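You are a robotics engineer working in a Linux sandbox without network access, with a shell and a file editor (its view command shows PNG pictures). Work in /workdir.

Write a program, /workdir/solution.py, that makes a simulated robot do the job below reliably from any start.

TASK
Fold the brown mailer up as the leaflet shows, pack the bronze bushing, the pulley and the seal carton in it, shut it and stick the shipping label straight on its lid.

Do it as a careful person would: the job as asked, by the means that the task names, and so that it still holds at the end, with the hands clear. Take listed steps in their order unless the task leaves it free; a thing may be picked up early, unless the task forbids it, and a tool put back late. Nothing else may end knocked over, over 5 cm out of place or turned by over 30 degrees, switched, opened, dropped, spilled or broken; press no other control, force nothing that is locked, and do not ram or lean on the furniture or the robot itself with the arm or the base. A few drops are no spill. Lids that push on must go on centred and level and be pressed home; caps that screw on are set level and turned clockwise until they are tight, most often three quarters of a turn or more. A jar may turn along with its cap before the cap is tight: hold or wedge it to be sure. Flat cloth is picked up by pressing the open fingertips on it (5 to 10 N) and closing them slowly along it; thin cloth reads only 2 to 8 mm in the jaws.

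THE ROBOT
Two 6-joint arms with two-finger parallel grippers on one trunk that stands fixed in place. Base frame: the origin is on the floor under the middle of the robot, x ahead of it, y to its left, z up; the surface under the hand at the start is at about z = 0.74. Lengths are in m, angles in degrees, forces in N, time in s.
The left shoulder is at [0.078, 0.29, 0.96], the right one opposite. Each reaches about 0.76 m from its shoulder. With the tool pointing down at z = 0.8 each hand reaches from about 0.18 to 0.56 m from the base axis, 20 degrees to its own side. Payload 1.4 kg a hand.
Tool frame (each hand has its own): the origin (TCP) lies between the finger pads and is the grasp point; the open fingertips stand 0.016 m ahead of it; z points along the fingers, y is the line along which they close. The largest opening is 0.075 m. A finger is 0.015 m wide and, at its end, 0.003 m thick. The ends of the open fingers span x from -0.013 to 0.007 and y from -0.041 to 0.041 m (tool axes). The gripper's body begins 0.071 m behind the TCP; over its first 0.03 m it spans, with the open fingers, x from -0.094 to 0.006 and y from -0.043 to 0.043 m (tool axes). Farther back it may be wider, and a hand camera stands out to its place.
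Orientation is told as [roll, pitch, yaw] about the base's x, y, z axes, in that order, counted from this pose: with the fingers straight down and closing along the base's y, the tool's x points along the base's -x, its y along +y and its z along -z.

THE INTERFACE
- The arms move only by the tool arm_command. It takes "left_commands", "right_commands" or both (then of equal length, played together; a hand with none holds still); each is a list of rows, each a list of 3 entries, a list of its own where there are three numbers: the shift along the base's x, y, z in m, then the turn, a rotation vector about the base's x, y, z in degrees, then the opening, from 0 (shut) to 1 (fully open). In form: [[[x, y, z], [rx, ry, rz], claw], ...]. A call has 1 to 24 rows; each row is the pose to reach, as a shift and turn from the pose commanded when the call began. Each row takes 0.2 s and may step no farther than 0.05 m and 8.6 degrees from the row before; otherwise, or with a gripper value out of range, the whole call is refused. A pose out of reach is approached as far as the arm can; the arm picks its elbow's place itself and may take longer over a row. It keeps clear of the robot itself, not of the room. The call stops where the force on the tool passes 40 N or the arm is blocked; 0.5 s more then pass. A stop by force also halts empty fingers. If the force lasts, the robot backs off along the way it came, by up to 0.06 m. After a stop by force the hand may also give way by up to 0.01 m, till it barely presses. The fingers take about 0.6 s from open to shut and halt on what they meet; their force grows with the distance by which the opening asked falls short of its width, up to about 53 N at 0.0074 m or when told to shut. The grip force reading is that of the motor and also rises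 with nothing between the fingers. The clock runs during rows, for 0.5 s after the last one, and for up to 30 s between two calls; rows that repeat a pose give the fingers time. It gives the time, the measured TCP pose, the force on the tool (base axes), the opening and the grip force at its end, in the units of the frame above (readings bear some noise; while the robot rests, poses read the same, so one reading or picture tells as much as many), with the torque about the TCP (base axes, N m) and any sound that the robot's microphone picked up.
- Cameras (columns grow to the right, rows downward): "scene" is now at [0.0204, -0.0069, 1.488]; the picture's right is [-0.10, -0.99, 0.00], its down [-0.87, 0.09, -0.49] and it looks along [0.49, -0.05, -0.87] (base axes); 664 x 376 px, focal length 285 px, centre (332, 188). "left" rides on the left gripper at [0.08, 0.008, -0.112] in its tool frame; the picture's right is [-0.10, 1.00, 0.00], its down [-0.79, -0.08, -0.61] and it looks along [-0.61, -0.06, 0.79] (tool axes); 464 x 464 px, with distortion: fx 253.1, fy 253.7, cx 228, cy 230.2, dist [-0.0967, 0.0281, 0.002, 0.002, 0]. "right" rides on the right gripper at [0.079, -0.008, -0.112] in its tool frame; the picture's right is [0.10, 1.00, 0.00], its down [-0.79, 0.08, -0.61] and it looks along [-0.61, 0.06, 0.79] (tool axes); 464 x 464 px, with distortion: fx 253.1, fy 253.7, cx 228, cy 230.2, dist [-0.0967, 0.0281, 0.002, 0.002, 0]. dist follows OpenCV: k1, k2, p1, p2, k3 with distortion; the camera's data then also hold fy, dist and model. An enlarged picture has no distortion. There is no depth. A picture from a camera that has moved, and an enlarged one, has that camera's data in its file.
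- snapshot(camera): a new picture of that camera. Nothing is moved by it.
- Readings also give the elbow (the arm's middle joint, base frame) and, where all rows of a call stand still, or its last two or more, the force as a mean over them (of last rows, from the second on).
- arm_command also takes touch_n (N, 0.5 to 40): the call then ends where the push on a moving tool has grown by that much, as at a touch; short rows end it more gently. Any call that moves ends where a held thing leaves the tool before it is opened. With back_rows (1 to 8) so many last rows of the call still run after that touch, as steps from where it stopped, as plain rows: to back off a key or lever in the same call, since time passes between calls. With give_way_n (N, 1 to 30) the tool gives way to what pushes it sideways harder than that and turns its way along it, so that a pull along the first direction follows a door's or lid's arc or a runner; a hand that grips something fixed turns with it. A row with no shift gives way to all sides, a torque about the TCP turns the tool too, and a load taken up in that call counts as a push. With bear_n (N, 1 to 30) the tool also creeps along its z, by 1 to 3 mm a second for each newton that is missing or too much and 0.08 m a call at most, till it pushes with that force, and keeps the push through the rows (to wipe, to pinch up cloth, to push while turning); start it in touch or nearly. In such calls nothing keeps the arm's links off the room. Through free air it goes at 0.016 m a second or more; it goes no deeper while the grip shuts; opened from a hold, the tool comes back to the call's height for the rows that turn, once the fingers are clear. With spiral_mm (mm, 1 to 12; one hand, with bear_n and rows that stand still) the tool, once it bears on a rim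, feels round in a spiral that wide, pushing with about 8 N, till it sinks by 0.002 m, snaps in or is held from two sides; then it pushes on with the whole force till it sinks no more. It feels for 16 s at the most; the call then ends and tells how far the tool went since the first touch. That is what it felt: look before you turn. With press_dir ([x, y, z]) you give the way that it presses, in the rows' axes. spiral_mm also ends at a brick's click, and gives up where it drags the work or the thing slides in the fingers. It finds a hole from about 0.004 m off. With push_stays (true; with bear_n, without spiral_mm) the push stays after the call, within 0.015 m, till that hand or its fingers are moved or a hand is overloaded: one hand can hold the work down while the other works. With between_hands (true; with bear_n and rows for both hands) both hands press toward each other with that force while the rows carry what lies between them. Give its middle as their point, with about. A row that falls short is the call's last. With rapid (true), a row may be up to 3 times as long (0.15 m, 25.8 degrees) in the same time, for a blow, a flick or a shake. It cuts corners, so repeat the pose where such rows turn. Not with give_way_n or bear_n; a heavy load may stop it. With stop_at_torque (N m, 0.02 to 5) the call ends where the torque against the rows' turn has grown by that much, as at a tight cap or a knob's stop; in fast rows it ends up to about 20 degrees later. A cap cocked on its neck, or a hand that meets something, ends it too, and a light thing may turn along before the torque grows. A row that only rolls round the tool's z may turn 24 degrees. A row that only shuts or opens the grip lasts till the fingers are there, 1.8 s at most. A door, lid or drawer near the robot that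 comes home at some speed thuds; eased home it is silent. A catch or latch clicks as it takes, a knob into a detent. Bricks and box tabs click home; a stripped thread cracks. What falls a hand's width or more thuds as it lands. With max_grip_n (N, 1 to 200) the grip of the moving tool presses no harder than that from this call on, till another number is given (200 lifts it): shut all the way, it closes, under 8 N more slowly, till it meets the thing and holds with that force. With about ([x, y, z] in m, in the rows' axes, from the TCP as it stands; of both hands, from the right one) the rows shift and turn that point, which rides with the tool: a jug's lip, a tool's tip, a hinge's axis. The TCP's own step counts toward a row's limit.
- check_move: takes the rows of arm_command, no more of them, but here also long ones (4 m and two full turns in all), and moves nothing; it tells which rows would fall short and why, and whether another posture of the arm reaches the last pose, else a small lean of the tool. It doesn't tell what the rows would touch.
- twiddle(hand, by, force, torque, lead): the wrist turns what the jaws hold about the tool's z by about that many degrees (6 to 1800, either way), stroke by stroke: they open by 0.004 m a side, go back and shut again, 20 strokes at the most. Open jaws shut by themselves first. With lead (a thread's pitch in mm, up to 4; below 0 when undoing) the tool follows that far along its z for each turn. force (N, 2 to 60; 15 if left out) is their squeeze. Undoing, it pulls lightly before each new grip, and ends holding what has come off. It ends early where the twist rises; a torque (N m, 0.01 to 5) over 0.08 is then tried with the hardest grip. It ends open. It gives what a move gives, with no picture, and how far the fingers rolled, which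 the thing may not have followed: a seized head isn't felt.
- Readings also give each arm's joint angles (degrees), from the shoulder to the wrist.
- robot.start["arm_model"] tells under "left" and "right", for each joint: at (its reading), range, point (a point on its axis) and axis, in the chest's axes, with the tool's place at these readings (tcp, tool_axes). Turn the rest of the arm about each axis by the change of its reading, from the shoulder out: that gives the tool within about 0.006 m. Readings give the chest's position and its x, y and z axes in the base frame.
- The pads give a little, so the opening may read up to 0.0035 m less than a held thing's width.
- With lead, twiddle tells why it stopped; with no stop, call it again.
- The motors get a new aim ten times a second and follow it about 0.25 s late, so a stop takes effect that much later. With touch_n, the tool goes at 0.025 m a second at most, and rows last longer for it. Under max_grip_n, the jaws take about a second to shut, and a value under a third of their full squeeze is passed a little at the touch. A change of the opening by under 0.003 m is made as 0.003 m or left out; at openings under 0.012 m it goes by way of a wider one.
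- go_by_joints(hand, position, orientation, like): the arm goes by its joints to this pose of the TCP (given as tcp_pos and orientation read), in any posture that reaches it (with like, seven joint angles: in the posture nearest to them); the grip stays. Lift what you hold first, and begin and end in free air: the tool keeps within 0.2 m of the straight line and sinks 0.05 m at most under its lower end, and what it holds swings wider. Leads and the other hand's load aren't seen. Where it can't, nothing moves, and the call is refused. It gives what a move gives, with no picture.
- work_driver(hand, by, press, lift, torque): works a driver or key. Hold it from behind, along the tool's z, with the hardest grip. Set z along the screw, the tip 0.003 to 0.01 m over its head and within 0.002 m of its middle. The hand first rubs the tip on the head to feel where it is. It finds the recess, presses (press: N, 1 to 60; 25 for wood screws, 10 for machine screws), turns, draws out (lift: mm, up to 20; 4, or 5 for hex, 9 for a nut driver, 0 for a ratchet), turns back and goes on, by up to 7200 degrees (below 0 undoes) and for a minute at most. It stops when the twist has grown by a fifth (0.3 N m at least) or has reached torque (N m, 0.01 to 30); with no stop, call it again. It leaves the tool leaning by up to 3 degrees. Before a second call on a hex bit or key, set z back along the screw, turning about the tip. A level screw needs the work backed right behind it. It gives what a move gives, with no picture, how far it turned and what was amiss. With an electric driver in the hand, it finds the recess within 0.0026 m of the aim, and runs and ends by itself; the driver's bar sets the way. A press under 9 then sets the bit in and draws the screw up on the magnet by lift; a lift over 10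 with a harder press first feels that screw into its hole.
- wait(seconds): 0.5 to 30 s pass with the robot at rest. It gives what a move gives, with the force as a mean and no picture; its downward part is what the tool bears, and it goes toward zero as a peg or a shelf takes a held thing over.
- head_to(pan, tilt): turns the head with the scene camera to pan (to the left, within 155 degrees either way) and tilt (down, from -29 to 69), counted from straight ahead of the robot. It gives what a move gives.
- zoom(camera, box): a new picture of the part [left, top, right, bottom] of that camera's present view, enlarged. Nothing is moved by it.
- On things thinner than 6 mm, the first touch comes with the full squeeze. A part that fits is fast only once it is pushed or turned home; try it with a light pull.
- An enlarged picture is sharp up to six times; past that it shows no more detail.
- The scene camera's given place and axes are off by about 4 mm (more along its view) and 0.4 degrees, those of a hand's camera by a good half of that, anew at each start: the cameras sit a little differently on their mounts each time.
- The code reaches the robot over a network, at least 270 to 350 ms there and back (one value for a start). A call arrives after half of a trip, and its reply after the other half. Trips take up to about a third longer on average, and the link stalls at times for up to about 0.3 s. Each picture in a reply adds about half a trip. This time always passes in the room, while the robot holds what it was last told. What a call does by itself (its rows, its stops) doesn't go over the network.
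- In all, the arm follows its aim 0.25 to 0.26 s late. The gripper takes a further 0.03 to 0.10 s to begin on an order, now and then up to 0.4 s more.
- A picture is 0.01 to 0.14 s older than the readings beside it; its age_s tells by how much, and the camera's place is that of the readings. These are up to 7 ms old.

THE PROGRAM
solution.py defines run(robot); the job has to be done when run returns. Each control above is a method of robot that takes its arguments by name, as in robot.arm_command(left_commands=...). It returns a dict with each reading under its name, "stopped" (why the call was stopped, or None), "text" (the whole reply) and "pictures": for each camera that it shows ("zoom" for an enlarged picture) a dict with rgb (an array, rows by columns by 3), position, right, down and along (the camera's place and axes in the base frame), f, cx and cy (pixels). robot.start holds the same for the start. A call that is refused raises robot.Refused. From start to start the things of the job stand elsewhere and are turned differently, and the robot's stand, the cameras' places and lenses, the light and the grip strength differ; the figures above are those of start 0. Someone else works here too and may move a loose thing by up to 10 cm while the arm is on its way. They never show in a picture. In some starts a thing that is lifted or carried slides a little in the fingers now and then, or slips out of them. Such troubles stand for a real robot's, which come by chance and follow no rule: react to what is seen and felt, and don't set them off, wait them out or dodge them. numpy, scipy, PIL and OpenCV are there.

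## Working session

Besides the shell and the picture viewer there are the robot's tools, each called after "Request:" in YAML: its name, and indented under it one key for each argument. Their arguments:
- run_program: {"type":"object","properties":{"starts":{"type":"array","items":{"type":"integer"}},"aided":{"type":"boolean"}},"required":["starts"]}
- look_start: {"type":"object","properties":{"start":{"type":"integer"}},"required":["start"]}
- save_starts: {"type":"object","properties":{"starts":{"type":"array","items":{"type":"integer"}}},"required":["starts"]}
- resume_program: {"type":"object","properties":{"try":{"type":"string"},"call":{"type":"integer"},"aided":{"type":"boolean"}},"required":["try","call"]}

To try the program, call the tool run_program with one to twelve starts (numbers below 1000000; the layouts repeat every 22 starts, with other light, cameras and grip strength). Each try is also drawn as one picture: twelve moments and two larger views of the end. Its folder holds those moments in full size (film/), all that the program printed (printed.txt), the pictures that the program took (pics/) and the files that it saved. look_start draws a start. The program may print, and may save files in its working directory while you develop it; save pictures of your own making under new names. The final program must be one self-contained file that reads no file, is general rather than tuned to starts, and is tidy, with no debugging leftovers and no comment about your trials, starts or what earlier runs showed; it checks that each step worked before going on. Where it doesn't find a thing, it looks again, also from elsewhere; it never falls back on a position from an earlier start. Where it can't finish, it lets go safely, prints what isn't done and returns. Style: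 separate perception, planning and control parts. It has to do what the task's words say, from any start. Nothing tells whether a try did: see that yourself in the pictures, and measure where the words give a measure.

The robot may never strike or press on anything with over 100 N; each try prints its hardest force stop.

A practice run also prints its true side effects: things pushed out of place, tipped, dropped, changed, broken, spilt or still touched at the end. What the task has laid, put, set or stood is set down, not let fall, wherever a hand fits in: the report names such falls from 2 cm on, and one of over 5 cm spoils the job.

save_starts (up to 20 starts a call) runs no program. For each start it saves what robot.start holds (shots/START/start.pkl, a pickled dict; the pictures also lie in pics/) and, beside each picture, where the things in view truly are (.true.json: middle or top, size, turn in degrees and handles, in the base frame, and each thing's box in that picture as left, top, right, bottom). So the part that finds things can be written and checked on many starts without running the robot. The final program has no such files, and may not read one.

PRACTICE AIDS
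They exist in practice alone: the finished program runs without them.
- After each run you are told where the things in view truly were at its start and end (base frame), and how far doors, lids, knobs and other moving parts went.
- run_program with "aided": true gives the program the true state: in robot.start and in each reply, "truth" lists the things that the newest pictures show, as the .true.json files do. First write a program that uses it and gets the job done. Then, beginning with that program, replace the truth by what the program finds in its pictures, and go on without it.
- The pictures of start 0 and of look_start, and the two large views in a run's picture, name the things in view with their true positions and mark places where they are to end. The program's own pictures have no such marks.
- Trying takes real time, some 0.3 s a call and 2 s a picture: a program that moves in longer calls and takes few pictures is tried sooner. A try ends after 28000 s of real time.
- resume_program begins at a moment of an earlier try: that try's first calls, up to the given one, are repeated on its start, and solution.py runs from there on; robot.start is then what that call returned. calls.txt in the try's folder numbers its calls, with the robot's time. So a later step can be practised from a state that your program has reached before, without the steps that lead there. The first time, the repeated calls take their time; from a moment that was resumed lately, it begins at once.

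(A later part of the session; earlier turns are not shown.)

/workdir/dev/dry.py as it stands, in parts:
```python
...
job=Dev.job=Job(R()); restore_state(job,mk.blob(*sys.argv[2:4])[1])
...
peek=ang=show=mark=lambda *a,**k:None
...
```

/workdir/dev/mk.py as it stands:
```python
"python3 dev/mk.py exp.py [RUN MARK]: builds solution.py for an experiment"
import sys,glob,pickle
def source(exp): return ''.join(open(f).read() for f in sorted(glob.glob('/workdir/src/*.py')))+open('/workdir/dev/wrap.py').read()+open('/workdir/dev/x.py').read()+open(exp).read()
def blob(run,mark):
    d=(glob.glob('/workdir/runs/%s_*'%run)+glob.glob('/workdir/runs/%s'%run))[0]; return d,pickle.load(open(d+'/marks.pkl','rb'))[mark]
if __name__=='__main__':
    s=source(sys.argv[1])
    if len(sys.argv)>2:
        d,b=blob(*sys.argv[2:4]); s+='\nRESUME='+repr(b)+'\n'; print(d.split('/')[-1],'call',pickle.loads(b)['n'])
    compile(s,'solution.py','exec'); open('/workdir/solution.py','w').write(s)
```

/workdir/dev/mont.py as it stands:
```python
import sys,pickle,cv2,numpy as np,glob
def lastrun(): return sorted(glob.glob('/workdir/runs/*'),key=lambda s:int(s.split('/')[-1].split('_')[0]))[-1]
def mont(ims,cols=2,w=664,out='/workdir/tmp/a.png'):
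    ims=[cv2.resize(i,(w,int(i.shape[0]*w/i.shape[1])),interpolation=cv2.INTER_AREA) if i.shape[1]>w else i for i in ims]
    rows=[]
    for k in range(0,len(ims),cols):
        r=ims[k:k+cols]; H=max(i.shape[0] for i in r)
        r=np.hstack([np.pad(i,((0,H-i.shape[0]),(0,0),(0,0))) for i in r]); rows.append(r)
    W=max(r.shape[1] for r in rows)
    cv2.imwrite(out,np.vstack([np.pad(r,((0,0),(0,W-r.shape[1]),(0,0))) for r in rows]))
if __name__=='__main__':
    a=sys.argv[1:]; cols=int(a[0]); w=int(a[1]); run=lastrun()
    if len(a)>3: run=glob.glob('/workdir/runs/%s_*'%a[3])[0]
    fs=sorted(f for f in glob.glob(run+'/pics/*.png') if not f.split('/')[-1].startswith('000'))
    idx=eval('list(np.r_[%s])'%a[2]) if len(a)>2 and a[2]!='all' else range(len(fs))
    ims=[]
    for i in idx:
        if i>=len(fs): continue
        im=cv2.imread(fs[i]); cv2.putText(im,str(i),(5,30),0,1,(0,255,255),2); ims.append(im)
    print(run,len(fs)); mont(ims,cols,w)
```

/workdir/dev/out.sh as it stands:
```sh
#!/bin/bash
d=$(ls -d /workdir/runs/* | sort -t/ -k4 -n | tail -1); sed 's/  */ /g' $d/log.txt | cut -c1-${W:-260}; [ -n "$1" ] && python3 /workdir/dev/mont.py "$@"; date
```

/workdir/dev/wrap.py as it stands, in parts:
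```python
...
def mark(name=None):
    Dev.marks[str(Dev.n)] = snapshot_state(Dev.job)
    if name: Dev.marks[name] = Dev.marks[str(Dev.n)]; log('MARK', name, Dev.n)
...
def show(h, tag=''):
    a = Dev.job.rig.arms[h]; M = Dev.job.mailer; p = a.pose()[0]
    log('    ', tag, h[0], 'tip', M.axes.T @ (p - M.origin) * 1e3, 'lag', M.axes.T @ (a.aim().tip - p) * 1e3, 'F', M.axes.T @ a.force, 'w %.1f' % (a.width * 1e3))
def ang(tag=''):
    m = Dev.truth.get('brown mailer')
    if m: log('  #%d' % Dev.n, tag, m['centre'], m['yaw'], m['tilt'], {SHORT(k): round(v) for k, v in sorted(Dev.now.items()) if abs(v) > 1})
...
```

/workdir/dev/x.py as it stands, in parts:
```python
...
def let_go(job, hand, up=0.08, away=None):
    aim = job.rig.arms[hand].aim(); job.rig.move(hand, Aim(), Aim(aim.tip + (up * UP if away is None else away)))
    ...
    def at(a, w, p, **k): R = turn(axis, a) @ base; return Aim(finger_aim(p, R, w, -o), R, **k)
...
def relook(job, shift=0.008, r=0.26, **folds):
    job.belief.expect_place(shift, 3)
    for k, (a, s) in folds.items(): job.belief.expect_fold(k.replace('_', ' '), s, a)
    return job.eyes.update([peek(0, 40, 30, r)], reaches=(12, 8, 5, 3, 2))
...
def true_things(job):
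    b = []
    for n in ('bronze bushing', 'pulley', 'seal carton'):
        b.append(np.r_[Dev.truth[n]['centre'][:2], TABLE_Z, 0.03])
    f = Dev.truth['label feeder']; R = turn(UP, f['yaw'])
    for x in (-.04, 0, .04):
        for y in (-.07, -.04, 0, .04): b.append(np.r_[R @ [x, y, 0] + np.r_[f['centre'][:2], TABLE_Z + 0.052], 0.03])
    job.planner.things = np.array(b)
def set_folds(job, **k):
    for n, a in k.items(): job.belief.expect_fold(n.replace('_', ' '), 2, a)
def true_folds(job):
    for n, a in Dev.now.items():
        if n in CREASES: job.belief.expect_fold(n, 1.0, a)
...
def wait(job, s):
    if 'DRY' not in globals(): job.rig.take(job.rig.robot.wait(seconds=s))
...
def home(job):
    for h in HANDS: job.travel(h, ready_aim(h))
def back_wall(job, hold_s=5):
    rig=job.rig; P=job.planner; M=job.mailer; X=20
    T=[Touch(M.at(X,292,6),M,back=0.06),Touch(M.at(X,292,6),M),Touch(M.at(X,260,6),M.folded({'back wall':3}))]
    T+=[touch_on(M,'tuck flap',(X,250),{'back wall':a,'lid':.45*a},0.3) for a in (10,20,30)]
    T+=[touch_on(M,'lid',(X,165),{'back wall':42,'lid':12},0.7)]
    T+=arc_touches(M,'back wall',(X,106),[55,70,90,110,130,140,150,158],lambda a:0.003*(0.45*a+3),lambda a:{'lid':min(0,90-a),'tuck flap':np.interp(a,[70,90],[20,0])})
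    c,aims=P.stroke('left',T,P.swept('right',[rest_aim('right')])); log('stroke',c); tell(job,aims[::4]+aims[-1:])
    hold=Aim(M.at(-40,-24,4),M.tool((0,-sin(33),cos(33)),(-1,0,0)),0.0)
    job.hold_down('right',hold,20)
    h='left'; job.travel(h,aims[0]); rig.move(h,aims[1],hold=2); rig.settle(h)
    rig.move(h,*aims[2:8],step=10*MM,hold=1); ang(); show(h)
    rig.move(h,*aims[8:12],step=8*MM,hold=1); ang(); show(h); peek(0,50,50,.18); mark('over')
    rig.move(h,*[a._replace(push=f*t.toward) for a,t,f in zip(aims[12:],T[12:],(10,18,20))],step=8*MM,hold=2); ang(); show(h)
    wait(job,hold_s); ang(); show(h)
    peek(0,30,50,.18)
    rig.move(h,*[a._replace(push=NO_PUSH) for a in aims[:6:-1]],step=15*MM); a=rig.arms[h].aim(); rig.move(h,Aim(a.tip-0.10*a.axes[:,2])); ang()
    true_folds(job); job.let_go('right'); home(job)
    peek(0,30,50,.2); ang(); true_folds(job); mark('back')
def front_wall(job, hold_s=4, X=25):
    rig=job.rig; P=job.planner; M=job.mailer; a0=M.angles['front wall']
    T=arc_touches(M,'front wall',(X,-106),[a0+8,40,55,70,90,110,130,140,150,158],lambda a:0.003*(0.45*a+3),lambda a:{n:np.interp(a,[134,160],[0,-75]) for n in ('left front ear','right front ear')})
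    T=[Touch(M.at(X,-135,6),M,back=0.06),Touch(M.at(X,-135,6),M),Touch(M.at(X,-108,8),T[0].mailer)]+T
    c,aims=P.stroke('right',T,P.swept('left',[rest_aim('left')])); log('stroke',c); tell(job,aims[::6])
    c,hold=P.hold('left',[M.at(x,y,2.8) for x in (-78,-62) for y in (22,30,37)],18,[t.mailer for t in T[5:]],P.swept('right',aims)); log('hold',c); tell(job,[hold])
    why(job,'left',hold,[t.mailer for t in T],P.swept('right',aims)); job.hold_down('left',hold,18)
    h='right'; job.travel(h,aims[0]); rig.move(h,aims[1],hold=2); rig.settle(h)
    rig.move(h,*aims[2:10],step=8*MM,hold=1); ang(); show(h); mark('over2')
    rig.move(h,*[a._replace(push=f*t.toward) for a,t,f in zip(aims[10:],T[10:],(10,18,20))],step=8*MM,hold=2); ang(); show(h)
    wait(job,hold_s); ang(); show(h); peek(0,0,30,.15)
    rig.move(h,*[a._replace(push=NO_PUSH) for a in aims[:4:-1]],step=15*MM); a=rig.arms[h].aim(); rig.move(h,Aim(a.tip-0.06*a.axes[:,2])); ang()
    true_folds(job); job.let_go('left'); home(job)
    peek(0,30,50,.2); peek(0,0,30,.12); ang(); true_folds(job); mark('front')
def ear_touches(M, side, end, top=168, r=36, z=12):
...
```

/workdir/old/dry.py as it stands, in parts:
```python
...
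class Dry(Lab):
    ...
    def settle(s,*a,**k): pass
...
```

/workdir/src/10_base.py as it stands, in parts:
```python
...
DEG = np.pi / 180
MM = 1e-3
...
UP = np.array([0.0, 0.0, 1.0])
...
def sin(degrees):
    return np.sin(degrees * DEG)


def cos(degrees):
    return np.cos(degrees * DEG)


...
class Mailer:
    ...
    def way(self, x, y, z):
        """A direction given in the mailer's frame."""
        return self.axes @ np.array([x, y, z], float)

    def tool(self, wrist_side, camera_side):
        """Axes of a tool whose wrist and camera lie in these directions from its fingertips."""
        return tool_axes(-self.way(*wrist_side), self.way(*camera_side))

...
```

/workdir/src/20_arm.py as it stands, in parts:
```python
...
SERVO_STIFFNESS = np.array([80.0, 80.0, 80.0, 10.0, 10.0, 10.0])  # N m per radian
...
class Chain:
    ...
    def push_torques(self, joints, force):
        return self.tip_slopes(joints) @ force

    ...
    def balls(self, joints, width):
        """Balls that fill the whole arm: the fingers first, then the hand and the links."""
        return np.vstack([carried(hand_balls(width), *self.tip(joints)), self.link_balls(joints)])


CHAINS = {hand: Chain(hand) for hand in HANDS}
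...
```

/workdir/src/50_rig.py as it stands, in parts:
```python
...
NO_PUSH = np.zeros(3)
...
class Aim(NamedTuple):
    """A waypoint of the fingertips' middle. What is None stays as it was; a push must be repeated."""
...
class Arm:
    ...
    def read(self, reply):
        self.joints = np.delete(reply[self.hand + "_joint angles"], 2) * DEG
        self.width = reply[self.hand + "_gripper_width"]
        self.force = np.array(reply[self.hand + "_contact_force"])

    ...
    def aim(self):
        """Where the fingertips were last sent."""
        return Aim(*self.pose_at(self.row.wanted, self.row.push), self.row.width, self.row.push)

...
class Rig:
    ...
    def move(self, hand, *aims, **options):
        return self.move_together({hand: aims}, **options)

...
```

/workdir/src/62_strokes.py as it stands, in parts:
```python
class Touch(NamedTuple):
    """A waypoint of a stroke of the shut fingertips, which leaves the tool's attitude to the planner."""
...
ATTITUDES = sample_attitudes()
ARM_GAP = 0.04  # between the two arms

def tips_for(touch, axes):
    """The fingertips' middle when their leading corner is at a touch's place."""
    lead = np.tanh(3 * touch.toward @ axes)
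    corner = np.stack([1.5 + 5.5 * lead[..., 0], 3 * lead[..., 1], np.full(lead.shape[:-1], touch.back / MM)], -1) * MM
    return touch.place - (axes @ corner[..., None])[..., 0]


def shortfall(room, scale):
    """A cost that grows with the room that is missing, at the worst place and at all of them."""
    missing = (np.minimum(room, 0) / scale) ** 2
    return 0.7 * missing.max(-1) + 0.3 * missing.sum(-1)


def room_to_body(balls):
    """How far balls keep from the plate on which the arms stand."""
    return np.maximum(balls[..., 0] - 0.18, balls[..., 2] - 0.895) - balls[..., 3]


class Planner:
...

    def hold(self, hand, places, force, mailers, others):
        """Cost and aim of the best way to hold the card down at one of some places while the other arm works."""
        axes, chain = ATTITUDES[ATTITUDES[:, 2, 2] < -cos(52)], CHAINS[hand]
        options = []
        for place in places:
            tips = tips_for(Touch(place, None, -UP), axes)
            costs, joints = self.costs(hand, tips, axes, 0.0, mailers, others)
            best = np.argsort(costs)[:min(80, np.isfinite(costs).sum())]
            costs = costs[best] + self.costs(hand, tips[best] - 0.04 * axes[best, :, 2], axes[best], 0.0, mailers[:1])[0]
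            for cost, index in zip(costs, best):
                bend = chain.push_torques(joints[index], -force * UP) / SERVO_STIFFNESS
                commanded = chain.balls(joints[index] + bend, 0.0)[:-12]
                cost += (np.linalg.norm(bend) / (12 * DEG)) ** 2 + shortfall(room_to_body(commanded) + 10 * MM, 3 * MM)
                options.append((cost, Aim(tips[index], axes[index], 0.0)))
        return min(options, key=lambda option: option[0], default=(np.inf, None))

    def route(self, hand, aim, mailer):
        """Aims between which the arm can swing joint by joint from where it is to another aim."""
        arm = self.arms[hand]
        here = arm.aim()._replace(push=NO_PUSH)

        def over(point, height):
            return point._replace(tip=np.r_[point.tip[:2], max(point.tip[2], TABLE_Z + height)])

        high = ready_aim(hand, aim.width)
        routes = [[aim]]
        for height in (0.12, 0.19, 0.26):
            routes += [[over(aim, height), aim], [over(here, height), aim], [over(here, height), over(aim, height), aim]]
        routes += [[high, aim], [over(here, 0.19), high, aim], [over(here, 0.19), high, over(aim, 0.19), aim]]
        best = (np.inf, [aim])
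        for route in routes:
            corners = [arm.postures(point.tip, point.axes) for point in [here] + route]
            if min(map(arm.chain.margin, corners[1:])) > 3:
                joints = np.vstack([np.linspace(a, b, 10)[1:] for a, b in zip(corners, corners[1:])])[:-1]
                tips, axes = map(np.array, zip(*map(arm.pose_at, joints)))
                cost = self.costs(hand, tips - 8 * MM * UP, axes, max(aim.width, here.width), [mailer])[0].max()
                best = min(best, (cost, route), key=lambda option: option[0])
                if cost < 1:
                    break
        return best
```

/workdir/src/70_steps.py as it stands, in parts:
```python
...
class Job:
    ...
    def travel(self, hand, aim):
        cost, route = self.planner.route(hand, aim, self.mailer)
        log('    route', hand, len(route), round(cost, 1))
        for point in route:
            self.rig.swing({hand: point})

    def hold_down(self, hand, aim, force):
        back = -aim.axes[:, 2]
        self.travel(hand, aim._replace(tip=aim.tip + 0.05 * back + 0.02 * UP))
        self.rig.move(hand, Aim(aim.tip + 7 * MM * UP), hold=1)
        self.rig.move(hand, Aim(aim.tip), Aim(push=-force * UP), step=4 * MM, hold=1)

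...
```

Request:
resume_program:
  try: "025_start5"
  call: 40
  aided: true

```text
start 5: the program ran to its end; ended at 260 s after 58 calls; force stops 0; side effects: mp box is still touched; mp box flap is still touched; picture: runs/042_start5/film.png
truly, at the start (base frame, m): brown mailer middle [0.353, 0.16, 0.741], turned -91.0 degrees; bronze bushing middle [0.293, 0.471, 0.749], turned 61.0 degrees; brown mailer inside top [0.357, 0.16, 0.743], turned -91.0 degrees; pulley middle [0.457, 0.446, 0.748], turned 45.0 degrees; seal carton middle [0.604, 0.357, 0.748], turned 109.0 degrees; shipping label middle [0.375, -0.267, 0.815], turned -94.0 degrees; label feeder middle [0.423, -0.27, 0.777], turned -94.0 degrees; brown mailer left front ear middle [0.274, 0.275, 0.741], turned to -0.0 degrees (shut 90.0, open 0.0); brown mailer left outer wall middle [0.356, 0.285, 0.741], turned to -0.0 degrees (shut 90.0, open 0.0); brown mailer left wall top middle [0.357, 0.32, 0.741], turned to -0.0 degrees (shut 90.0, open 0.0); brown mailer left inner wall middle [0.358, 0.354, 0.741], turned to -0.0 degrees (shut 90.0, open 0.0); brown mailer front wall middle [0.27, 0.162, 0.741], turned to 0.0 degrees (shut 90.0, open 0.0); brown mailer left back ear middle [0.437, 0.271, 0.741], turned to 0.0 degrees (shut 90.0, open 0.0); brown mailer back wall middle [0.436, 0.158, 0.741], turned to -0.0 degrees (shut 90.0, open 0.0); brown mailer right front ear middle [0.269, 0.05, 0.741], turned to -0.0 degrees (shut 90.0, open 0.0); brown mailer left lid wing middle [0.52, 0.261, 0.741], turned to 0.0 degrees (shut 90.0, open 0.0)
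truly, at the end (base frame, m): brown mailer middle [0.419, 0.044, 0.741], turned -8.0 degrees; bronze bushing middle [0.293, 0.471, 0.749], turned 61.0 degrees; brown mailer inside top [0.419, 0.048, 0.743], turned -8.0 degrees; pulley middle [0.457, 0.446, 0.748], turned 45.0 degrees; seal carton middle [0.604, 0.357, 0.748], turned 109.0 degrees; shipping label middle [0.375, -0.267, 0.815], turned -94.0 degrees; brown mailer front wall middle [0.407, -0.036, 0.751], turned to 17.2 degrees (shut 90.0, open 0.0); brown mailer back wall middle [0.422, 0.067, 0.755], turned to 155.6 degrees (shut 90.0, open 0.0); brown mailer lid middle [0.417, 0.031, 0.817], turned to -56.4 degrees (shut 90.0, open 0.0); brown mailer left front ear middle [0.296, -0.019, 0.75], turned to 0.1 degrees (shut 90.0, open 0.0); brown mailer left lid wing middle [0.313, 0.045, 0.817], turned to 0.1 degrees (shut 90.0, open 0.0); brown mailer left back ear middle [0.325, 0.091, 0.772], turned to -64.2 degrees (shut 90.0, open 0.0); brown mailer left outer wall middle [0.295, 0.062, 0.741], turned to 0.0 degrees (shut 90.0, open 0.0); brown mailer right back ear middle [0.522, 0.063, 0.772], turned to -64.2 degrees (shut 90.0, open 0.0); brown mailer left wall top middle [0.261, 0.067, 0.742], turned to 0.0 degrees (shut 90.0, open 0.0); brown mailer tuck flap middle [0.413, 0.006, 0.889], turned to 27.1 degrees (shut 90.0, open 0.0)
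truly, parts that move: brown mailer left front ear turns from 90 (shut) to 0 (open) degrees: -0 at the start, -0 to 0.1 on the way, 0.1 at the end; brown mailer left outer wall turns from 90 (shut) to 0 (open) degrees: -0 at the start, -0 to -0 on the way, 0 at the end; brown mailer left wall top turns from 90 (shut) to 0 (open) degrees: -0 at the start, -0 to -0 on the way, 0 at the end; brown mailer left inner wall turns from 90 (shut) to 0 (open) degrees: -0 at the start, -0 to -0 on the way, 0 at the end; brown mailer front wall turns from 90 (shut) to 0 (open) degrees: 0 at the start, 0 to 43.1 on the way, 17.2 at the end; brown mailer left back ear turns from 90 (shut) to 0 (open) degrees: 0 at the start, -76.6 to 0.1 on the way, -64.2 at the end; brown mailer back wall turns from 90 (shut) to 0 (open) degrees: -0 at the start, -0 to 160.7 on the way, 155.6 at the end; brown mailer right front ear turns from 90 (shut) to 0 (open) degrees: -0 at the start, -0 to 0.1 on the way, 0.1 at the end
```

```bash
cd /workdir && dev/out.sh | grep -v route
```

```text
 #45 pic0 scene fit 0.95 [404.9 51.6] -36.3 {}
 #48 pic1 scene fit 0.98 [404.9 51. ] -36.3 {}
 #53 pic2 scene fit 0.97 [422.3 46.6] -23.4 {}
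 #55 pic3 scene fit 0.99 [432.2 41.5] -11.8 {}
 #57 pic4 scene fit 0.97 [433.3 39.8] -6.5 {}
 #60 pic5 scene fit 0.99 [433.6 39.8] -6.5 {}
 #60 [0.424, 0.039, 0.742] -6.0 0 {}
MARK placed 60
 hover l tip [ 0.4 242.3 9. ] lag [-0.4 0.6 -2.1] F [-0.6 0.3 2.2] w 71.2
 pressed l tip [ -0.9 243.8 3.7] lag [ 0.9 -0.8 -2.8] F [ 0.2 -0.6 28.3] w 71.2
 pinched l tip [ -0.7 243.7 4. ] lag [ 0.7 -0.8 -3.1] F [ 1.4 -0.2 26.8] w 64.4
 #65 lifted [0.424, 0.042, 0.742] -7.0 0 {'tf': 43}
 l tip [ 0.2 237.8 25. ] lag [-0.1 -3. -0.7] F [-0.3 2.4 23.8] w 53.0
 #68 rest [0.422, 0.037, 0.742] -7.0 0 {'tf': 18}
 #71 pic7 scene fit 1.00 [432.4 37.8] -6.6 {'tf': 18}
 #71 [0.422, 0.037, 0.742] -7.0 0 {'tf': 18}
 hover l tip [-39.9 -82.8 7.4] lag [-0.1 -0.3 -0.6] F [-0.8 1.1 1.7] w 74.7
 pressed l tip [-42.5 -84.5 7.3] lag [ 2.5 1.4 -6.5] F [-1.8 3. 26.7] w 74.3
 pinched l tip [-42.3 -87.4 7.3] lag [ 2.4 4.3 -6.4] F [-1. 2.8 27.7] w 63.1
 #78 lifted [0.422, 0.033, 0.741] -6.0 0 {'fw': 43}
 l tip [-40.7 -76.8 26.9] lag [ 0.7 1.7 -3. ] F [-2.2 -2.5 23.3] w 58.9
 #81 rest [0.419, 0.045, 0.742] -8.0 0 {'fw': 17}
 #84 pic9 scene fit 0.99 [429.2 44.5] -8.0 {'fw': 16, 'tf': 18}
 #84 [0.419, 0.045, 0.742] -8.0 0 {'tf': 18}
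MARK pinched 84
stroke 1.007099176236287
 [ 4. 322. 56.] lean 34 to 120 cam [-0.9 -0.4 -0. ]
 [ 24. 227. 92.] lean 67 to 110 cam [-0.8 -0.5 0.4]
 [23. 73. 49.] lean 54 to 83 cam [-1. -0. 0.2]
 [20. 10. 39.] lean 54 to 83 cam [-1. -0. 0.2]
 [19. 0. 25.] lean 54 to 83 cam [-1. -0. 0.2]
 #91 [0.419, 0.045, 0.741] -8.0 0 {'bw': 49, 'fw': 17, 'l': 1, 'tf': 20}
 l tip [26.5 94.3 45.2] lag [-3.5 -8.7 -3.2] F [-4.5 2.2 2.3] w 0.0
 #92 [0.419, 0.044, 0.741] -8.0 0 {'bw': 120, 'fw': 17, 'l': -8}
 l tip [19.5 30.3 40.5] lag [ 0.3 -12.7 3.8] F [2.7 7.4 1.3] w 0.0
MARK over 93
 #94 [0.419, 0.044, 0.741] -8.0 0 {'bw': 147, 'fw': 17, 'lbe': -25, 'l': -40, 'rbe': -25}
 l tip [17.9 15.8 29. ] lag [ 1.4 -15.5 -3.6] F [-1.3 14.3 24. ] w 0.0
 #95 [0.419, 0.044, 0.741] -8.0 0 {'bw': 161, 'fw': 17, 'lbe': -76, 'l': -55, 'rbe': -76}
 l tip [18.9 11.9 20.6] lag [ 0.4 -11.7 4.9] F [-1.2 11.6 19.9] w 0.0
line 1423, in back_wall
 rig.move(h,*[a._replace(push=NO_PUSH) for a in aims[:6:-1]],step=15*MM); a=rig.arms[h].aim(); rig.move(h,Aim(a.tip-0.10*a.axes[:,2])); ang()
 ~~~~~~~~^^^^^^^^^^^^^^^^^^^^^^^^^^^^^^^
 File "solution.py", line 896, in move
 return self.move_together({hand: aims}, **options)
 ~~~~~~~~~~~~~~~~~~^^^^^^^^^^^^^^^^^^^^^^^^^
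 File "solution.py", line 891, in move_together
 rows[hand] += self.arms[hand].line(rows[hand][-1], starts[hand], ends[hand], int(np.ceil(count - 0.01)))
 ~~~~~~~~~~~~~~~~~~~~^^^^^^^^^^^^^^^^^^^^^^^^^^^^^^^^^^^^^^^^^^^^^^^^^^^^^^^^^^^^^^^^^^^^^^
 File "solution.py", line 790, in line
 raise Failure(f"the {self.hand} hand cannot reach {np.round(tip, 3)}")
<run_path>.Failure: the left hand cannot reach [0.5 0.2 0.8]

 #97 failed [0.419, 0.044, 0.741] -8.0 0 {'bw': 156, 'fw': 17, 'lbe': -64, 'l': -56, 'rbe': -64, 'tf': 27}
calls 98 real 157 s
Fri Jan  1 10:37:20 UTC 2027
```

```bash
cd /workdir && python3 dev/mont.py 2 640 10-12; ls runs/042_start5/pics | tail -4
```

```text
/workdir/runs/042_start5 13
124_zoom.json
124_zoom.png
127_zoom.json
127_zoom.png
```

View /workdir/tmp/a.png

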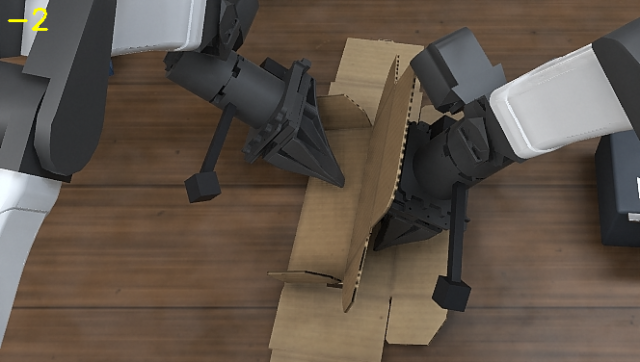

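```bash
cd /workdir && python3 - <<'E'
s=open('dev/x.py').read()
old=s[s.index("    hold=Aim(M.at(-40,-24,4)"):s.index("def front_wall")]
new='''    def held(lean,f=20):
        R=M.tool((0,-sin(lean),cos(lean)),(-1,0,0)); return Aim(tips_for(Touch(M.at(-40,-22,2.8),M,-UP),R),R,0.0,-f*UP)
    job.hold_down('right',held(42,0),20)
    h='left'; job.travel(h,aims[0]); rig.move(h,aims[1],hold=2); rig.settle(h)
    rig.move(h,*aims[2:8],step=10*MM,hold=1); ang(); show(h)
    rig.move(h,*aims[8:12],step=8*MM,hold=1); ang(); show(h); mark('over')
    rig.move(h,*[a._replace(push=f*t.toward) for a,t,f in zip(aims[12:],T[12:],(14,20,20))],step=8*MM,hold=2); ang(); show(h)
    rig.move('right',held(30),held(18),spin=3,hold=2); ang(); show('right'); peek(0,30,50,.18)
    rig.move('right',held(30),held(48),spin=4); ang(); show('right')
    wait(job,hold_s); ang(); show(h)
    rig.move(h,*[a._replace(push=NO_PUSH) for a in aims[:6:-1]],step=15*MM); ang()
    set_folds(job,back_wall=90,lid=-36,left_back_ear=-44,right_back_ear=-44)
    a=rig.arms[h].aim(); rig.move(h,Aim(a.tip+M.way(0,.04,0))); ang()
    job.let_go('right'); home(job)
    peek(0,30,50,.2); ang(); mark('back')
'''
s=s.replace(old,new); open('dev/x.py','w').write(s)
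E
cat > dev/e17.py <<'E'
def exp(job):
    back_wall(job,2)
    relook(job,shift=.012,back_wall=(90,6),lid=(-36,8),left_back_ear=(-44,4),right_back_ear=(-44,4),tuck_flap=(20,5)); ang(); mark('back2')
    front_wall(job,6)
    relook(job); ang(); mark('front2')
E
python3 dev/dry.py dev/e17.py 042 pinched; python3 dev/mk.py dev/e17.py 042 pinched
```

```text
stroke 1.007099176236287
       [  4. 322.  56.] lean 34 to 120 cam [-0.9 -0.4 -0. ]
       [ 24. 227.  92.] lean 67 to 110 cam [-0.8 -0.5  0.4]
       [23. 73. 49.] lean 54 to 83 cam [-1.  -0.   0.2]
       [20. 10. 39.] lean 54 to 83 cam [-1.  -0.   0.2]
       [19.  0. 25.] lean 54 to 83 cam [-1.  -0.   0.2]
    route right 1 0.1
    route left 1 0.1
   ! 93 ['right'] 8 rows gap 29 margin 56 low 37 [array([36.4, 51.2, 86.8, 32.3, 76.9, 46.1])]
   ! 94 ['right'] 8 rows gap 31 margin 51 low 23 [array([ 28.2,  48.7, 111.5,  -9.9,  53. ,  47.8])]
    route left 1 0.2
    route right 1 0.1
stroke 1.0510480174985262
       [  19. -169.   55.] lean 35 to -102 cam [-0.7  0.6  0.3]
       [ 28. -77.  48.] lean 35 to -102 cam [-0.7  0.6  0.3]
       [27. -1. 24.] lean 35 to -102 cam [-0.7  0.6  0.3]
hold 9.235136655038252
       [-76.  25.   6.] lean 43 to 160 cam [-0.   0.9 -0.3]
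      why {'b': 1, 'fw': 2, 'bw': 7, 'lfe': -2, 'lbe': 7, 'lO': 4, 'lW': 4} margin 29 body 10 arm 38 table 4 [ 48.  31. 146. -35. 105. -46.]
    route left 2 0.1
    route right 1 0.1
   ! 107 ['right'] 6 rows gap 39 margin 30 low 40 [array([28.7, 49.3, 97.2,  9.2, 67.4, 88.3])]
   ! 108 ['right'] 15 rows gap 40 margin 30 low 41 [array([ 18. ,  39.6, 109.3,  10.3,  62.6,  77.9])]
    route left 2 0.1
    route right 1 0.1
ok 113
042_start5 call 84
```

```bash
cd /workdir && sed -i 's/held(30),held(18)/held(30),held(21)/' dev/x.py && python3 dev/mk.py dev/e17.py 042 pinched
```

```text
042_start5 call 84
```

Request:
resume_program:
  try: "042_start5"
  call: 84
  aided: true

```text
start 5: the program ran to its end; ended at 306 s after 31 calls; force stops 1, the hardest at 50 N; side effects: mp box is still touched; mp label feed is still touched; picture: runs/043_start5/film.png
truly, at the start (base frame, m): brown mailer middle [0.353, 0.16, 0.741], turned -91.0 degrees; bronze bushing middle [0.293, 0.471, 0.749], turned 61.0 degrees; brown mailer inside top [0.357, 0.16, 0.743], turned -91.0 degrees; pulley middle [0.457, 0.446, 0.748], turned 45.0 degrees; seal carton middle [0.604, 0.357, 0.748], turned 109.0 degrees; shipping label middle [0.375, -0.267, 0.815], turned -94.0 degrees; label feeder middle [0.423, -0.27, 0.777], turned -94.0 degrees; brown mailer left front ear middle [0.274, 0.275, 0.741], turned to -0.0 degrees (shut 90.0, open 0.0); brown mailer left outer wall middle [0.356, 0.285, 0.741], turned to -0.0 degrees (shut 90.0, open 0.0); brown mailer left wall top middle [0.357, 0.32, 0.741], turned to -0.0 degrees (shut 90.0, open 0.0); brown mailer left inner wall middle [0.358, 0.354, 0.741], turned to -0.0 degrees (shut 90.0,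 open 0.0); brown mailer front wall middle [0.27, 0.162, 0.741], turned to 0.0 degrees (shut 90.0, open 0.0); brown mailer left back ear middle [0.437, 0.271, 0.741], turned to 0.0 degrees (shut 90.0, open 0.0); brown mailer back wall middle [0.436, 0.158, 0.741], turned to -0.0 degrees (shut 90.0, open 0.0); brown mailer right front ear middle [0.269, 0.05, 0.741], turned to -0.0 degrees (shut 90.0, open 0.0); brown mailer left lid wing middle [0.52, 0.261, 0.741], turned to 0.0 degrees (shut 90.0, open 0.0)
truly, at the end (base frame, m): brown mailer middle [0.42, 0.045, 0.741], turned -8.0 degrees; bronze bushing middle [0.293, 0.471, 0.749], turned 61.0 degrees; brown mailer inside top [0.421, 0.049, 0.743], turned -8.0 degrees; pulley middle [0.457, 0.446, 0.748], turned 45.0 degrees; seal carton middle [0.604, 0.357, 0.748], turned 109.0 degrees; shipping label middle [0.375, -0.267, 0.815], turned -94.0 degrees; brown mailer left back ear middle [0.323, 0.125, 0.772], turned to -43.7 degrees (shut 90.0, open 0.0); brown mailer left outer wall middle [0.296, 0.062, 0.742], turned to 0.0 degrees (shut 90.0, open 0.0); brown mailer back wall middle [0.427, 0.095, 0.773], turned to 92.4 degrees (shut 90.0, open 0.0); brown mailer left wall top middle [0.262, 0.066, 0.742], turned to 0.0 degrees (shut 90.0, open 0.0); brown mailer left lid wing middle [0.325, 0.13, 0.849], turned to 0.1 degrees (shut 90.0, open 0.0); brown mailer left front ear middle [0.298, -0.019, 0.75], turned to 0.1 degrees (shut 90.0, open 0.0); brown mailer front wall middle [0.409, -0.035, 0.751], turned to 17.2 degrees (shut 90.0, open 0.0); brown mailer left inner wall middle [0.228, 0.071, 0.742], turned to -0.0 degrees (shut 90.0, open 0.0); brown mailer lid middle [0.429, 0.116, 0.849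], turned to -28.9 degrees (shut 90.0, open 0.0); brown mailer right front ear middle [0.521, -0.049, 0.75], turned to 0.1 degrees (shut 90.0, open 0.0)
truly, parts that move: brown mailer left front ear turns from 90 (shut) to 0 (open) degrees: -0 at the start, -0 to 0.1 on the way, 0.1 at the end; brown mailer left outer wall turns from 90 (shut) to 0 (open) degrees: -0 at the start, -0 to -0 on the way, 0 at the end; brown mailer left wall top turns from 90 (shut) to 0 (open) degrees: -0 at the start, -0 to -0 on the way, 0 at the end; brown mailer left inner wall turns from 90 (shut) to 0 (open) degrees: -0 at the start, -0 to -0 on the way, -0 at the end; brown mailer front wall turns from 90 (shut) to 0 (open) degrees: 0 at the start, 0 to 43.1 on the way, 17.2 at the end; brown mailer left back ear turns from 90 (shut) to 0 (open) degrees: 0 at the start, -77.6 to 0.1 on the way, -43.7 at the end; brown mailer back wall turns from 90 (shut) to 0 (open) degrees: -0 at the start, -0 to 160.9 on the way, 92.4 at the end; brown mailer right front ear turns from 90 (shut) to 0 (open) degrees: -0 at the start, -0 to 0.1 on the way, 0.1 at the end
```

```bash
cd /workdir && dev/out.sh 3 430 0-6 | grep -v "route\|lean"
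```

```text
stroke 1.007099176236287
 #94 [0.419, 0.045, 0.741] -8.0 0 {'bw': 49, 'fw': 17, 'l': 1, 'tf': 20}
 l tip [26.5 94.7 45.3] lag [-3.5 -9.2 -3.3] F [-3.1 4.4 1.8] w 0.0
 #95 [0.419, 0.045, 0.741] -8.0 0 {'bw': 124, 'fw': 17, 'l': -5}
 l tip [18.7 27.1 39.4] lag [ 1.1 -9.5 4.9] F [4.9 6.7 0.6] w 0.0
MARK over 95
 #96 [0.419, 0.044, 0.741] -8.0 0 {'bw': 147, 'fw': 17, 'lbe': -26, 'l': -32, 'rbe': -26}
 l tip [18. 15.8 29.2] lag [ 1.3 -15.6 -3.7] F [-3.9 13.2 23. ] w 0.0
 #97 [0.419, 0.044, 0.741] -8.0 0 {'bw': 161, 'fw': 17, 'lbe': -76, 'l': -72, 'rbe': -75}
 r tip [-36.7 -22.2 4.9] lag [-1.8 2.4 -1.2] F [-3.2 -3. 19.6] w 0.0
 #99 [0.419, 0.044, 0.741] -8.0 0 {'bw': 161, 'fw': 17, 'lbe': -77, 'l': -35, 'rbe': -75}
 r tip [-37.1 -24.3 2.7] lag [-1.4 4.3 2.2] F [-0.8 -1.9 24.3] w 0.0
 #100 [0.419, 0.044, 0.741] -8.0 0 {'bw': 161, 'fw': 17, 'lbe': -78, 'l': -35, 'rbe': -75}
 l tip [18.2 11.2 20.7] lag [ 1.1 -10.9 4.8] F [-2.9 11.9 20.9] w 0.0
 #101 [0.419, 0.044, 0.741] -8.0 0 {'bw': 152, 'fw': 17, 'lbe': -57, 'l': -29, 'rbe': -56, 'tf': 30}
 #102 [0.419, 0.044, 0.741] -8.0 0 {'bw': 152, 'fw': 17, 'lbe': -56, 'l': -28, 'rbe': -56, 'tf': 30}
 #106 [0.419, 0.046, 0.741] -8.0 0 {'bw': 93, 'lbe': -44, 'l': -29, 'tf': 20}
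MARK back 106
 #107 pic2 scene fit 0.93 [429.4 45.8] -7.7 {'fw': 16, 'bw': 93, 'l': -30, 'tf': 17, 'lbe': -45, 'rbe': -44}
 #107 [0.419, 0.046, 0.741] -8.0 0 {'bw': 93, 'lbe': -44, 'l': -29, 'tf': 20}
MARK back2 107
stroke 1.0498111406379622
hold 12.093773276334566
 why {'b': 0, 'fw': 7, 'bw': 6, 'lfe': 5, 'lbe': 6, 'lO': 2, 'lW': 5} margin 5 body 19 arm 49 table 3 [ 52. 33. 136. -3. 111. -113.]
 #114 EXTRA {'stopped': 'stopped in row 4 (right hand): the force on the tool passed its limit at 50 N (the readings are from after the stop); the commanded pose is now the measured one', 'stops so far': '1, the hardest at 50 N', 'stopped in row 4 (right hand)
ne 1437, in front_wall
 h='right'; job.travel(h,aims[0]); rig.move(h,aims[1],hold=2); rig.settle(h)
 ~~~~~~~~^^^^^^^^^^^^^^^^^^
 File "solution.py", line 896, in move
 return self.move_together({hand: aims}, **options)
 ~~~~~~~~~~~~~~~~~~^^^^^^^^^^^^^^^^^^^^^^^^^
 File "solution.py", line 893, in move_together
 return self.play({hand: rows[hand][1:] for hand in paths}, hold, **options)
 ~~~~~~~~~^^^^^^^^^^^^^^^^^^^^^^^^^^^^^^^^^^^^^^^^^^^^^^^^^^^^^^^^^^^
 File "solution.py", line 1319, in play
 try: return _play(s, rows, hold, **o)
 ~~~~~^^^^^^^^^^^^^^^^^^^^
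 File "solution.py", line 860, in play
 raise Stopped(trouble)
<run_path>.Stopped: stopped in row 4 (right hand): the force on the tool passed its limit at 50 N (the readings are from after the stop); the commanded pose is now the measured one

 #114 failed [0.42, 0.045, 0.741] -8.0 0 {'bw': 92, 'fw': 17, 'lbe': -44, 'l': -29}
calls 115 real 73 s
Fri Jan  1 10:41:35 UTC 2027Traceback (most recent call last):
  File "/workdir/dev/mont.py", line 19, in <module>
    im=cv2.imread(fs[i]); cv2.putText(im,str(i),(5,30),0,1,(0,255,255),2); ims.append(im)
                  ~~^^^
IndexError: list index out of range
```

View /workdir/tmp/a.png

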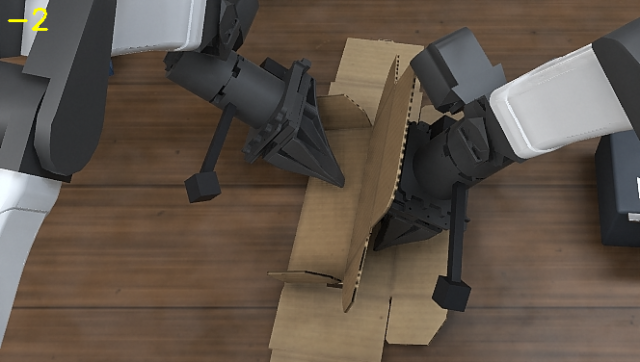

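```bash
cd /workdir && python3 - <<'E'
s=open('src/62_strokes.py').read()
old=s[s.index("    def hold(self"):s.index("    def route(self")]
new='''    def hold(self, hand, places, force, mailers, others):
        """Cost and aim of the best way to hold the card down at one of some places while the other arm works."""
        chain, options = CHAINS[hand], []

        def rate(place, axes, count):
            tips = tips_for(Touch(place, None, -UP), axes)
            costs, joints = self.costs(hand, tips, axes, 0.0, mailers, others)
            best = np.argsort(costs)[:min(count, np.isfinite(costs).sum())]
            costs = costs[best] + self.costs(hand, tips[best] - 0.04 * axes[best, :, 2], axes[best], 0.0, mailers[:1])[0]
            for cost, index in zip(costs, best):
                bend = chain.push_torques(joints[index], -force * UP) / SERVO_STIFFNESS
                commanded = chain.balls(joints[index] + bend, 0.0)[:-12]
                cost += (np.linalg.norm(bend) / (15 * DEG)) ** 2 + shortfall(room_to_body(commanded) + 10 * MM, 3 * MM)
                options.append((cost, place, Aim(tips[index], axes[index], 0.0)))
            options.sort(key=lambda option: option[0])

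        for place in places:
            rate(place, ATTITUDES[ATTITUDES[:, 2, 2] < -cos(52)], 30)
        for _, place, aim in options[:4]:
            rate(place, NEARBY_TURNS @ aim.axes, 10)
        return (options[0][0], options[0][2]) if options else (np.inf, None)

'''
s=s.replace(old,new)
s=s.replace("ARM_GAP = 0.04","NEARBY_TURNS = Rotation.from_rotvec(np.random.default_rng(0).normal(0, 5 * DEG, (200, 3))).as_matrix()\nARM_GAP = 0.04")
open('src/62_strokes.py','w').write(s)
s=open('dev/mont.py').read(); print(s)
E
cat > dev/e17.py <<'E'
def exp(job):
    true_things(job)
    front_wall(job,6)
    relook(job,front_wall=(90,6),left_front_ear=(-44,4),right_front_ear=(-44,4)); ang(); mark('front2')
E
python3 - <<'E'
s=open('/workdir/dev/x.py').read()
s=s.replace("T=[Touch(M.at(X,-135,6),M,back=0.06),Touch(M.at(X,-135,6),M),","T=[Touch(M.at(X,-128,6),M,back=0.05),Touch(M.at(X,-128,6),M),")
s=s.replace("    true_folds(job); job.let_go('left'); home(job)\n    peek(0,30,50,.2); peek(0,0,30,.12); ang(); true_folds(job); mark('front')","    set_folds(job,front_wall=90,left_front_ear=-44,right_front_ear=-44); job.let_go('left'); home(job)\n    ang(); mark('front')")
open('/workdir/dev/x.py','w').write(s)
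E
python3 dev/dry.py dev/e17.py 043 back2; python3 dev/mk.py dev/e17.py 043 back2
```

```text
import sys,pickle,cv2,numpy as np,glob
def lastrun(): return sorted(glob.glob('/workdir/runs/*'),key=lambda s:int(s.split('/')[-1].split('_')[0]))[-1]
def mont(ims,cols=2,w=664,out='/workdir/tmp/a.png'):
    ims=[cv2.resize(i,(w,int(i.shape[0]*w/i.shape[1])),interpolation=cv2.INTER_AREA) if i.shape[1]>w else i for i in ims]
    rows=[]
    for k in range(0,len(ims),cols):
        r=ims[k:k+cols]; H=max(i.shape[0] for i in r)
        r=np.hstack([np.pad(i,((0,H-i.shape[0]),(0,0),(0,0))) for i in r]); rows.append(r)
    W=max(r.shape[1] for r in rows)
    cv2.imwrite(out,np.vstack([np.pad(r,((0,0),(0,W-r.shape[1]),(0,0))) for r in rows]))
if __name__=='__main__':
    a=sys.argv[1:]; cols=int(a[0]); w=int(a[1]); run=lastrun()
    if len(a)>3: run=glob.glob('/workdir/runs/%s_*'%a[3])[0]
    fs=sorted(f for f in glob.glob(run+'/pics/*.png') if not f.split('/')[-1].startswith('000'))
    idx=eval('list(np.r_[%s])'%a[2]) if len(a)>2 and a[2]!='all' else range(len(fs))
    ims=[]
    for i in idx:
        if i>=len(fs): continue
        im=cv2.imread(fs[i]); cv2.putText(im,str(i),(5,30),0,1,(0,255,255),2); ims.append(im)
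    print(run,len(fs)); mont(ims,cols,w)

stroke 1.356914175607174
       [  13. -149.   50.] lean 29 to -122 cam [-1.   0.2 -0.2]
       [ 29. -76.  49.] lean 35 to -102 cam [-0.9  0.4  0.2]
       [27. -1. 24.] lean 35 to -102 cam [-0.9  0.4  0.2]
hold 6.324795132816953
       [-75.  37.   4.] lean 28 to -170 cam [0.8 0.5 0.4]
      why {'b': 0, 'fw': 8, 'bw': 1, 'l': 5, 'tf': 7, 'lfe': 6, 'lbe': 2, 'lO': 2, 'lW': 6} margin 8 body 19 arm 44 table 3 [  52.   33.  136.   -2.  113. -110.]
    route left 2 0.3
    route right 1 0.0
    route left 2 0.1
    route right 1 0.1
ok 121
043_start5 call 107
```

Request:
resume_program:
  try: "043_start5"
  call: 107
  aided: true

```text
start 5: the program ran to its end; ended at 343 s after 19 calls; force stops 0; side effects: none; picture: runs/044_start5/film.png
truly, at the start (base frame, m): brown mailer middle [0.353, 0.16, 0.741], turned -91.0 degrees; bronze bushing middle [0.293, 0.471, 0.749], turned 61.0 degrees; brown mailer inside top [0.357, 0.16, 0.743], turned -91.0 degrees; pulley middle [0.457, 0.446, 0.748], turned 45.0 degrees; seal carton middle [0.604, 0.357, 0.748], turned 109.0 degrees; shipping label middle [0.375, -0.267, 0.815], turned -94.0 degrees; label feeder middle [0.423, -0.27, 0.777], turned -94.0 degrees; brown mailer left front ear middle [0.274, 0.275, 0.741], turned to -0.0 degrees (shut 90.0, open 0.0); brown mailer left outer wall middle [0.356, 0.285, 0.741], turned to -0.0 degrees (shut 90.0, open 0.0); brown mailer left wall top middle [0.357, 0.32, 0.741], turned to -0.0 degrees (shut 90.0, open 0.0); brown mailer left inner wall middle [0.358, 0.354, 0.741], turned to -0.0 degrees (shut 90.0, open 0.0); brown mailer front wall middle [0.27, 0.162, 0.741], turned to 0.0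 degrees (shut 90.0, open 0.0); brown mailer left back ear middle [0.437, 0.271, 0.741], turned to 0.0 degrees (shut 90.0, open 0.0); brown mailer back wall middle [0.436, 0.158, 0.741], turned to -0.0 degrees (shut 90.0, open 0.0); brown mailer right front ear middle [0.269, 0.05, 0.741], turned to -0.0 degrees (shut 90.0, open 0.0); brown mailer left lid wing middle [0.52, 0.261, 0.741], turned to 0.0 degrees (shut 90.0, open 0.0)
truly, at the end (base frame, m): brown mailer middle [0.433, 0.082, 0.741], turned 9.0 degrees; bronze bushing middle [0.293, 0.471, 0.749], turned 61.0 degrees; brown mailer inside top [0.433, 0.086, 0.743], turned 9.0 degrees; pulley middle [0.457, 0.446, 0.748], turned 45.0 degrees; seal carton middle [0.604, 0.357, 0.748], turned 109.0 degrees; shipping label middle [0.375, -0.267, 0.815], turned -94.0 degrees; brown mailer tuck flap middle [0.416, 0.197, 0.915], turned to 19.5 degrees (shut 90.0, open 0.0); brown mailer left lid wing middle [0.317, 0.148, 0.846], turned to 1.3 degrees (shut 90.0, open 0.0); brown mailer lid middle [0.421, 0.164, 0.846], turned to -29.7 degrees (shut 90.0, open 0.0); label feeder middle [0.423, -0.27, 0.777], turned -94.0 degrees; brown mailer left back ear middle [0.318, 0.135, 0.771], turned to -43.7 degrees (shut 90.0, open 0.0); brown mailer back wall middle [0.425, 0.135, 0.773], turned to 86.7 degrees (shut 90.0, open 0.0); brown mailer right lid wing middle [0.525, 0.179, 0.846], turned to 0.1 degrees (shut 90.0, open 0.0); brown mailer left outer wall middle [0.31, 0.064, 0.742], turned to 0.0 degrees (shut 90.0, open 0.0); brown mailer left wall top middle [0.275, 0.059, 0.742], turned to -0.0 degrees (shut 90.0, open 0.0); brown mailer right back ear middle [0.529, 0.166, 0.771], turned to -42.2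 degrees (shut 90.0, open 0.0)
truly, parts that move: brown mailer left front ear turns from 90 (shut) to 0 (open) degrees: -0 at the start, -0 to 0.1 on the way, 0.1 at the end; brown mailer left outer wall turns from 90 (shut) to 0 (open) degrees: -0 at the start, -0 to -0 on the way, 0 at the end; brown mailer left wall top turns from 90 (shut) to 0 (open) degrees: -0 at the start, -0 to -0 on the way, -0 at the end; brown mailer left inner wall turns from 90 (shut) to 0 (open) degrees: -0 at the start, -0 to -0 on the way, -0 at the end; brown mailer front wall turns from 90 (shut) to 0 (open) degrees: 0 at the start, 0 to 75.9 on the way, 42.9 at the end; brown mailer left back ear turns from 90 (shut) to 0 (open) degrees: 0 at the start, -77.6 to 0.1 on the way, -43.7 at the end; brown mailer back wall turns from 90 (shut) to 0 (open) degrees: -0 at the start, -0 to 160.9 on the way, 86.7 at the end; brown mailer right front ear turns from 90 (shut) to 0 (open) degrees: -0 at the start, -0 to 0.1 on the way, 0.1 at the end
```

```bash
cd /workdir && dev/out.sh 2 600 all | grep -v "route\|lean"
```

```text
stroke 1.356914175607174
hold 6.324795132816953
 why {'b': 0, 'fw': 8, 'bw': 1, 'l': 5, 'tf': 7, 'lfe': 6, 'lbe': 2, 'lO': 2, 'lW': 6} margin 8 body 19 arm 44 table 3 [ 52. 33. 136. -2. 113. -110.]
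 #115 [0.435, 0.074, 0.741] 10.0 0 {'bw': 88, 'fw': 69, 'lbe': -44, 'l': -29}
 r tip [ 38. -34.3 31.6] lag [-9.5 13.3 10.7] F [-1.7 -7.2 2. ] w 0.0
MARK over2 115
 #116 [0.435, 0.076, 0.742] 11.0 0 {'bw': 87, 'fw': 76, 'lbe': -44, 'lW': 2, 'l': -30}
 r tip [ 31. -21.9 3.2] lag [-3.6 20.6 20.6] F [ -3.4 -12.8 19.5] w 0.0
 #117 [0.435, 0.076, 0.742] 11.0 0 {'bw': 87, 'fw': 76, 'lbe': -44, 'lW': 2, 'l': -30}
 r tip [ 30.9 -22. 2.7] lag [-3.5 20.7 21.1] F [ -2.7 -13.7 19.8] w 0.0
 #120 [0.435, 0.076, 0.741] 11.0 0 {'bw': 87, 'fw': 43, 'lbe': -44, 'lW': 2, 'l': -30, 'rbe': -42}
 #125 [0.433, 0.082, 0.741] 9.0 0 {'bw': 87, 'lbe': -44, 'lW': 1, 'l': -30, 'rbe': -42, 'tf': 20}
MARK front 125
 #126 pic1 scene fit 0.08 [429.4 45.8] -7.7 {'fw': 90, 'bw': 93, 'l': -30, 'tf': 17, 'lfe': -44, 'lbe': -45, 'rfe': -44, 'rbe': -44}
 #126 [0.433, 0.082, 0.741] 9.0 0 {'bw': 87, 'lbe': -44, 'lW': 1, 'l': -30, 'rbe': -42, 'tf': 20}
MARK front2 126
calls 126 real 55 s
/workdir/runs/044_start5 3
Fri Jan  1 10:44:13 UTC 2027
```

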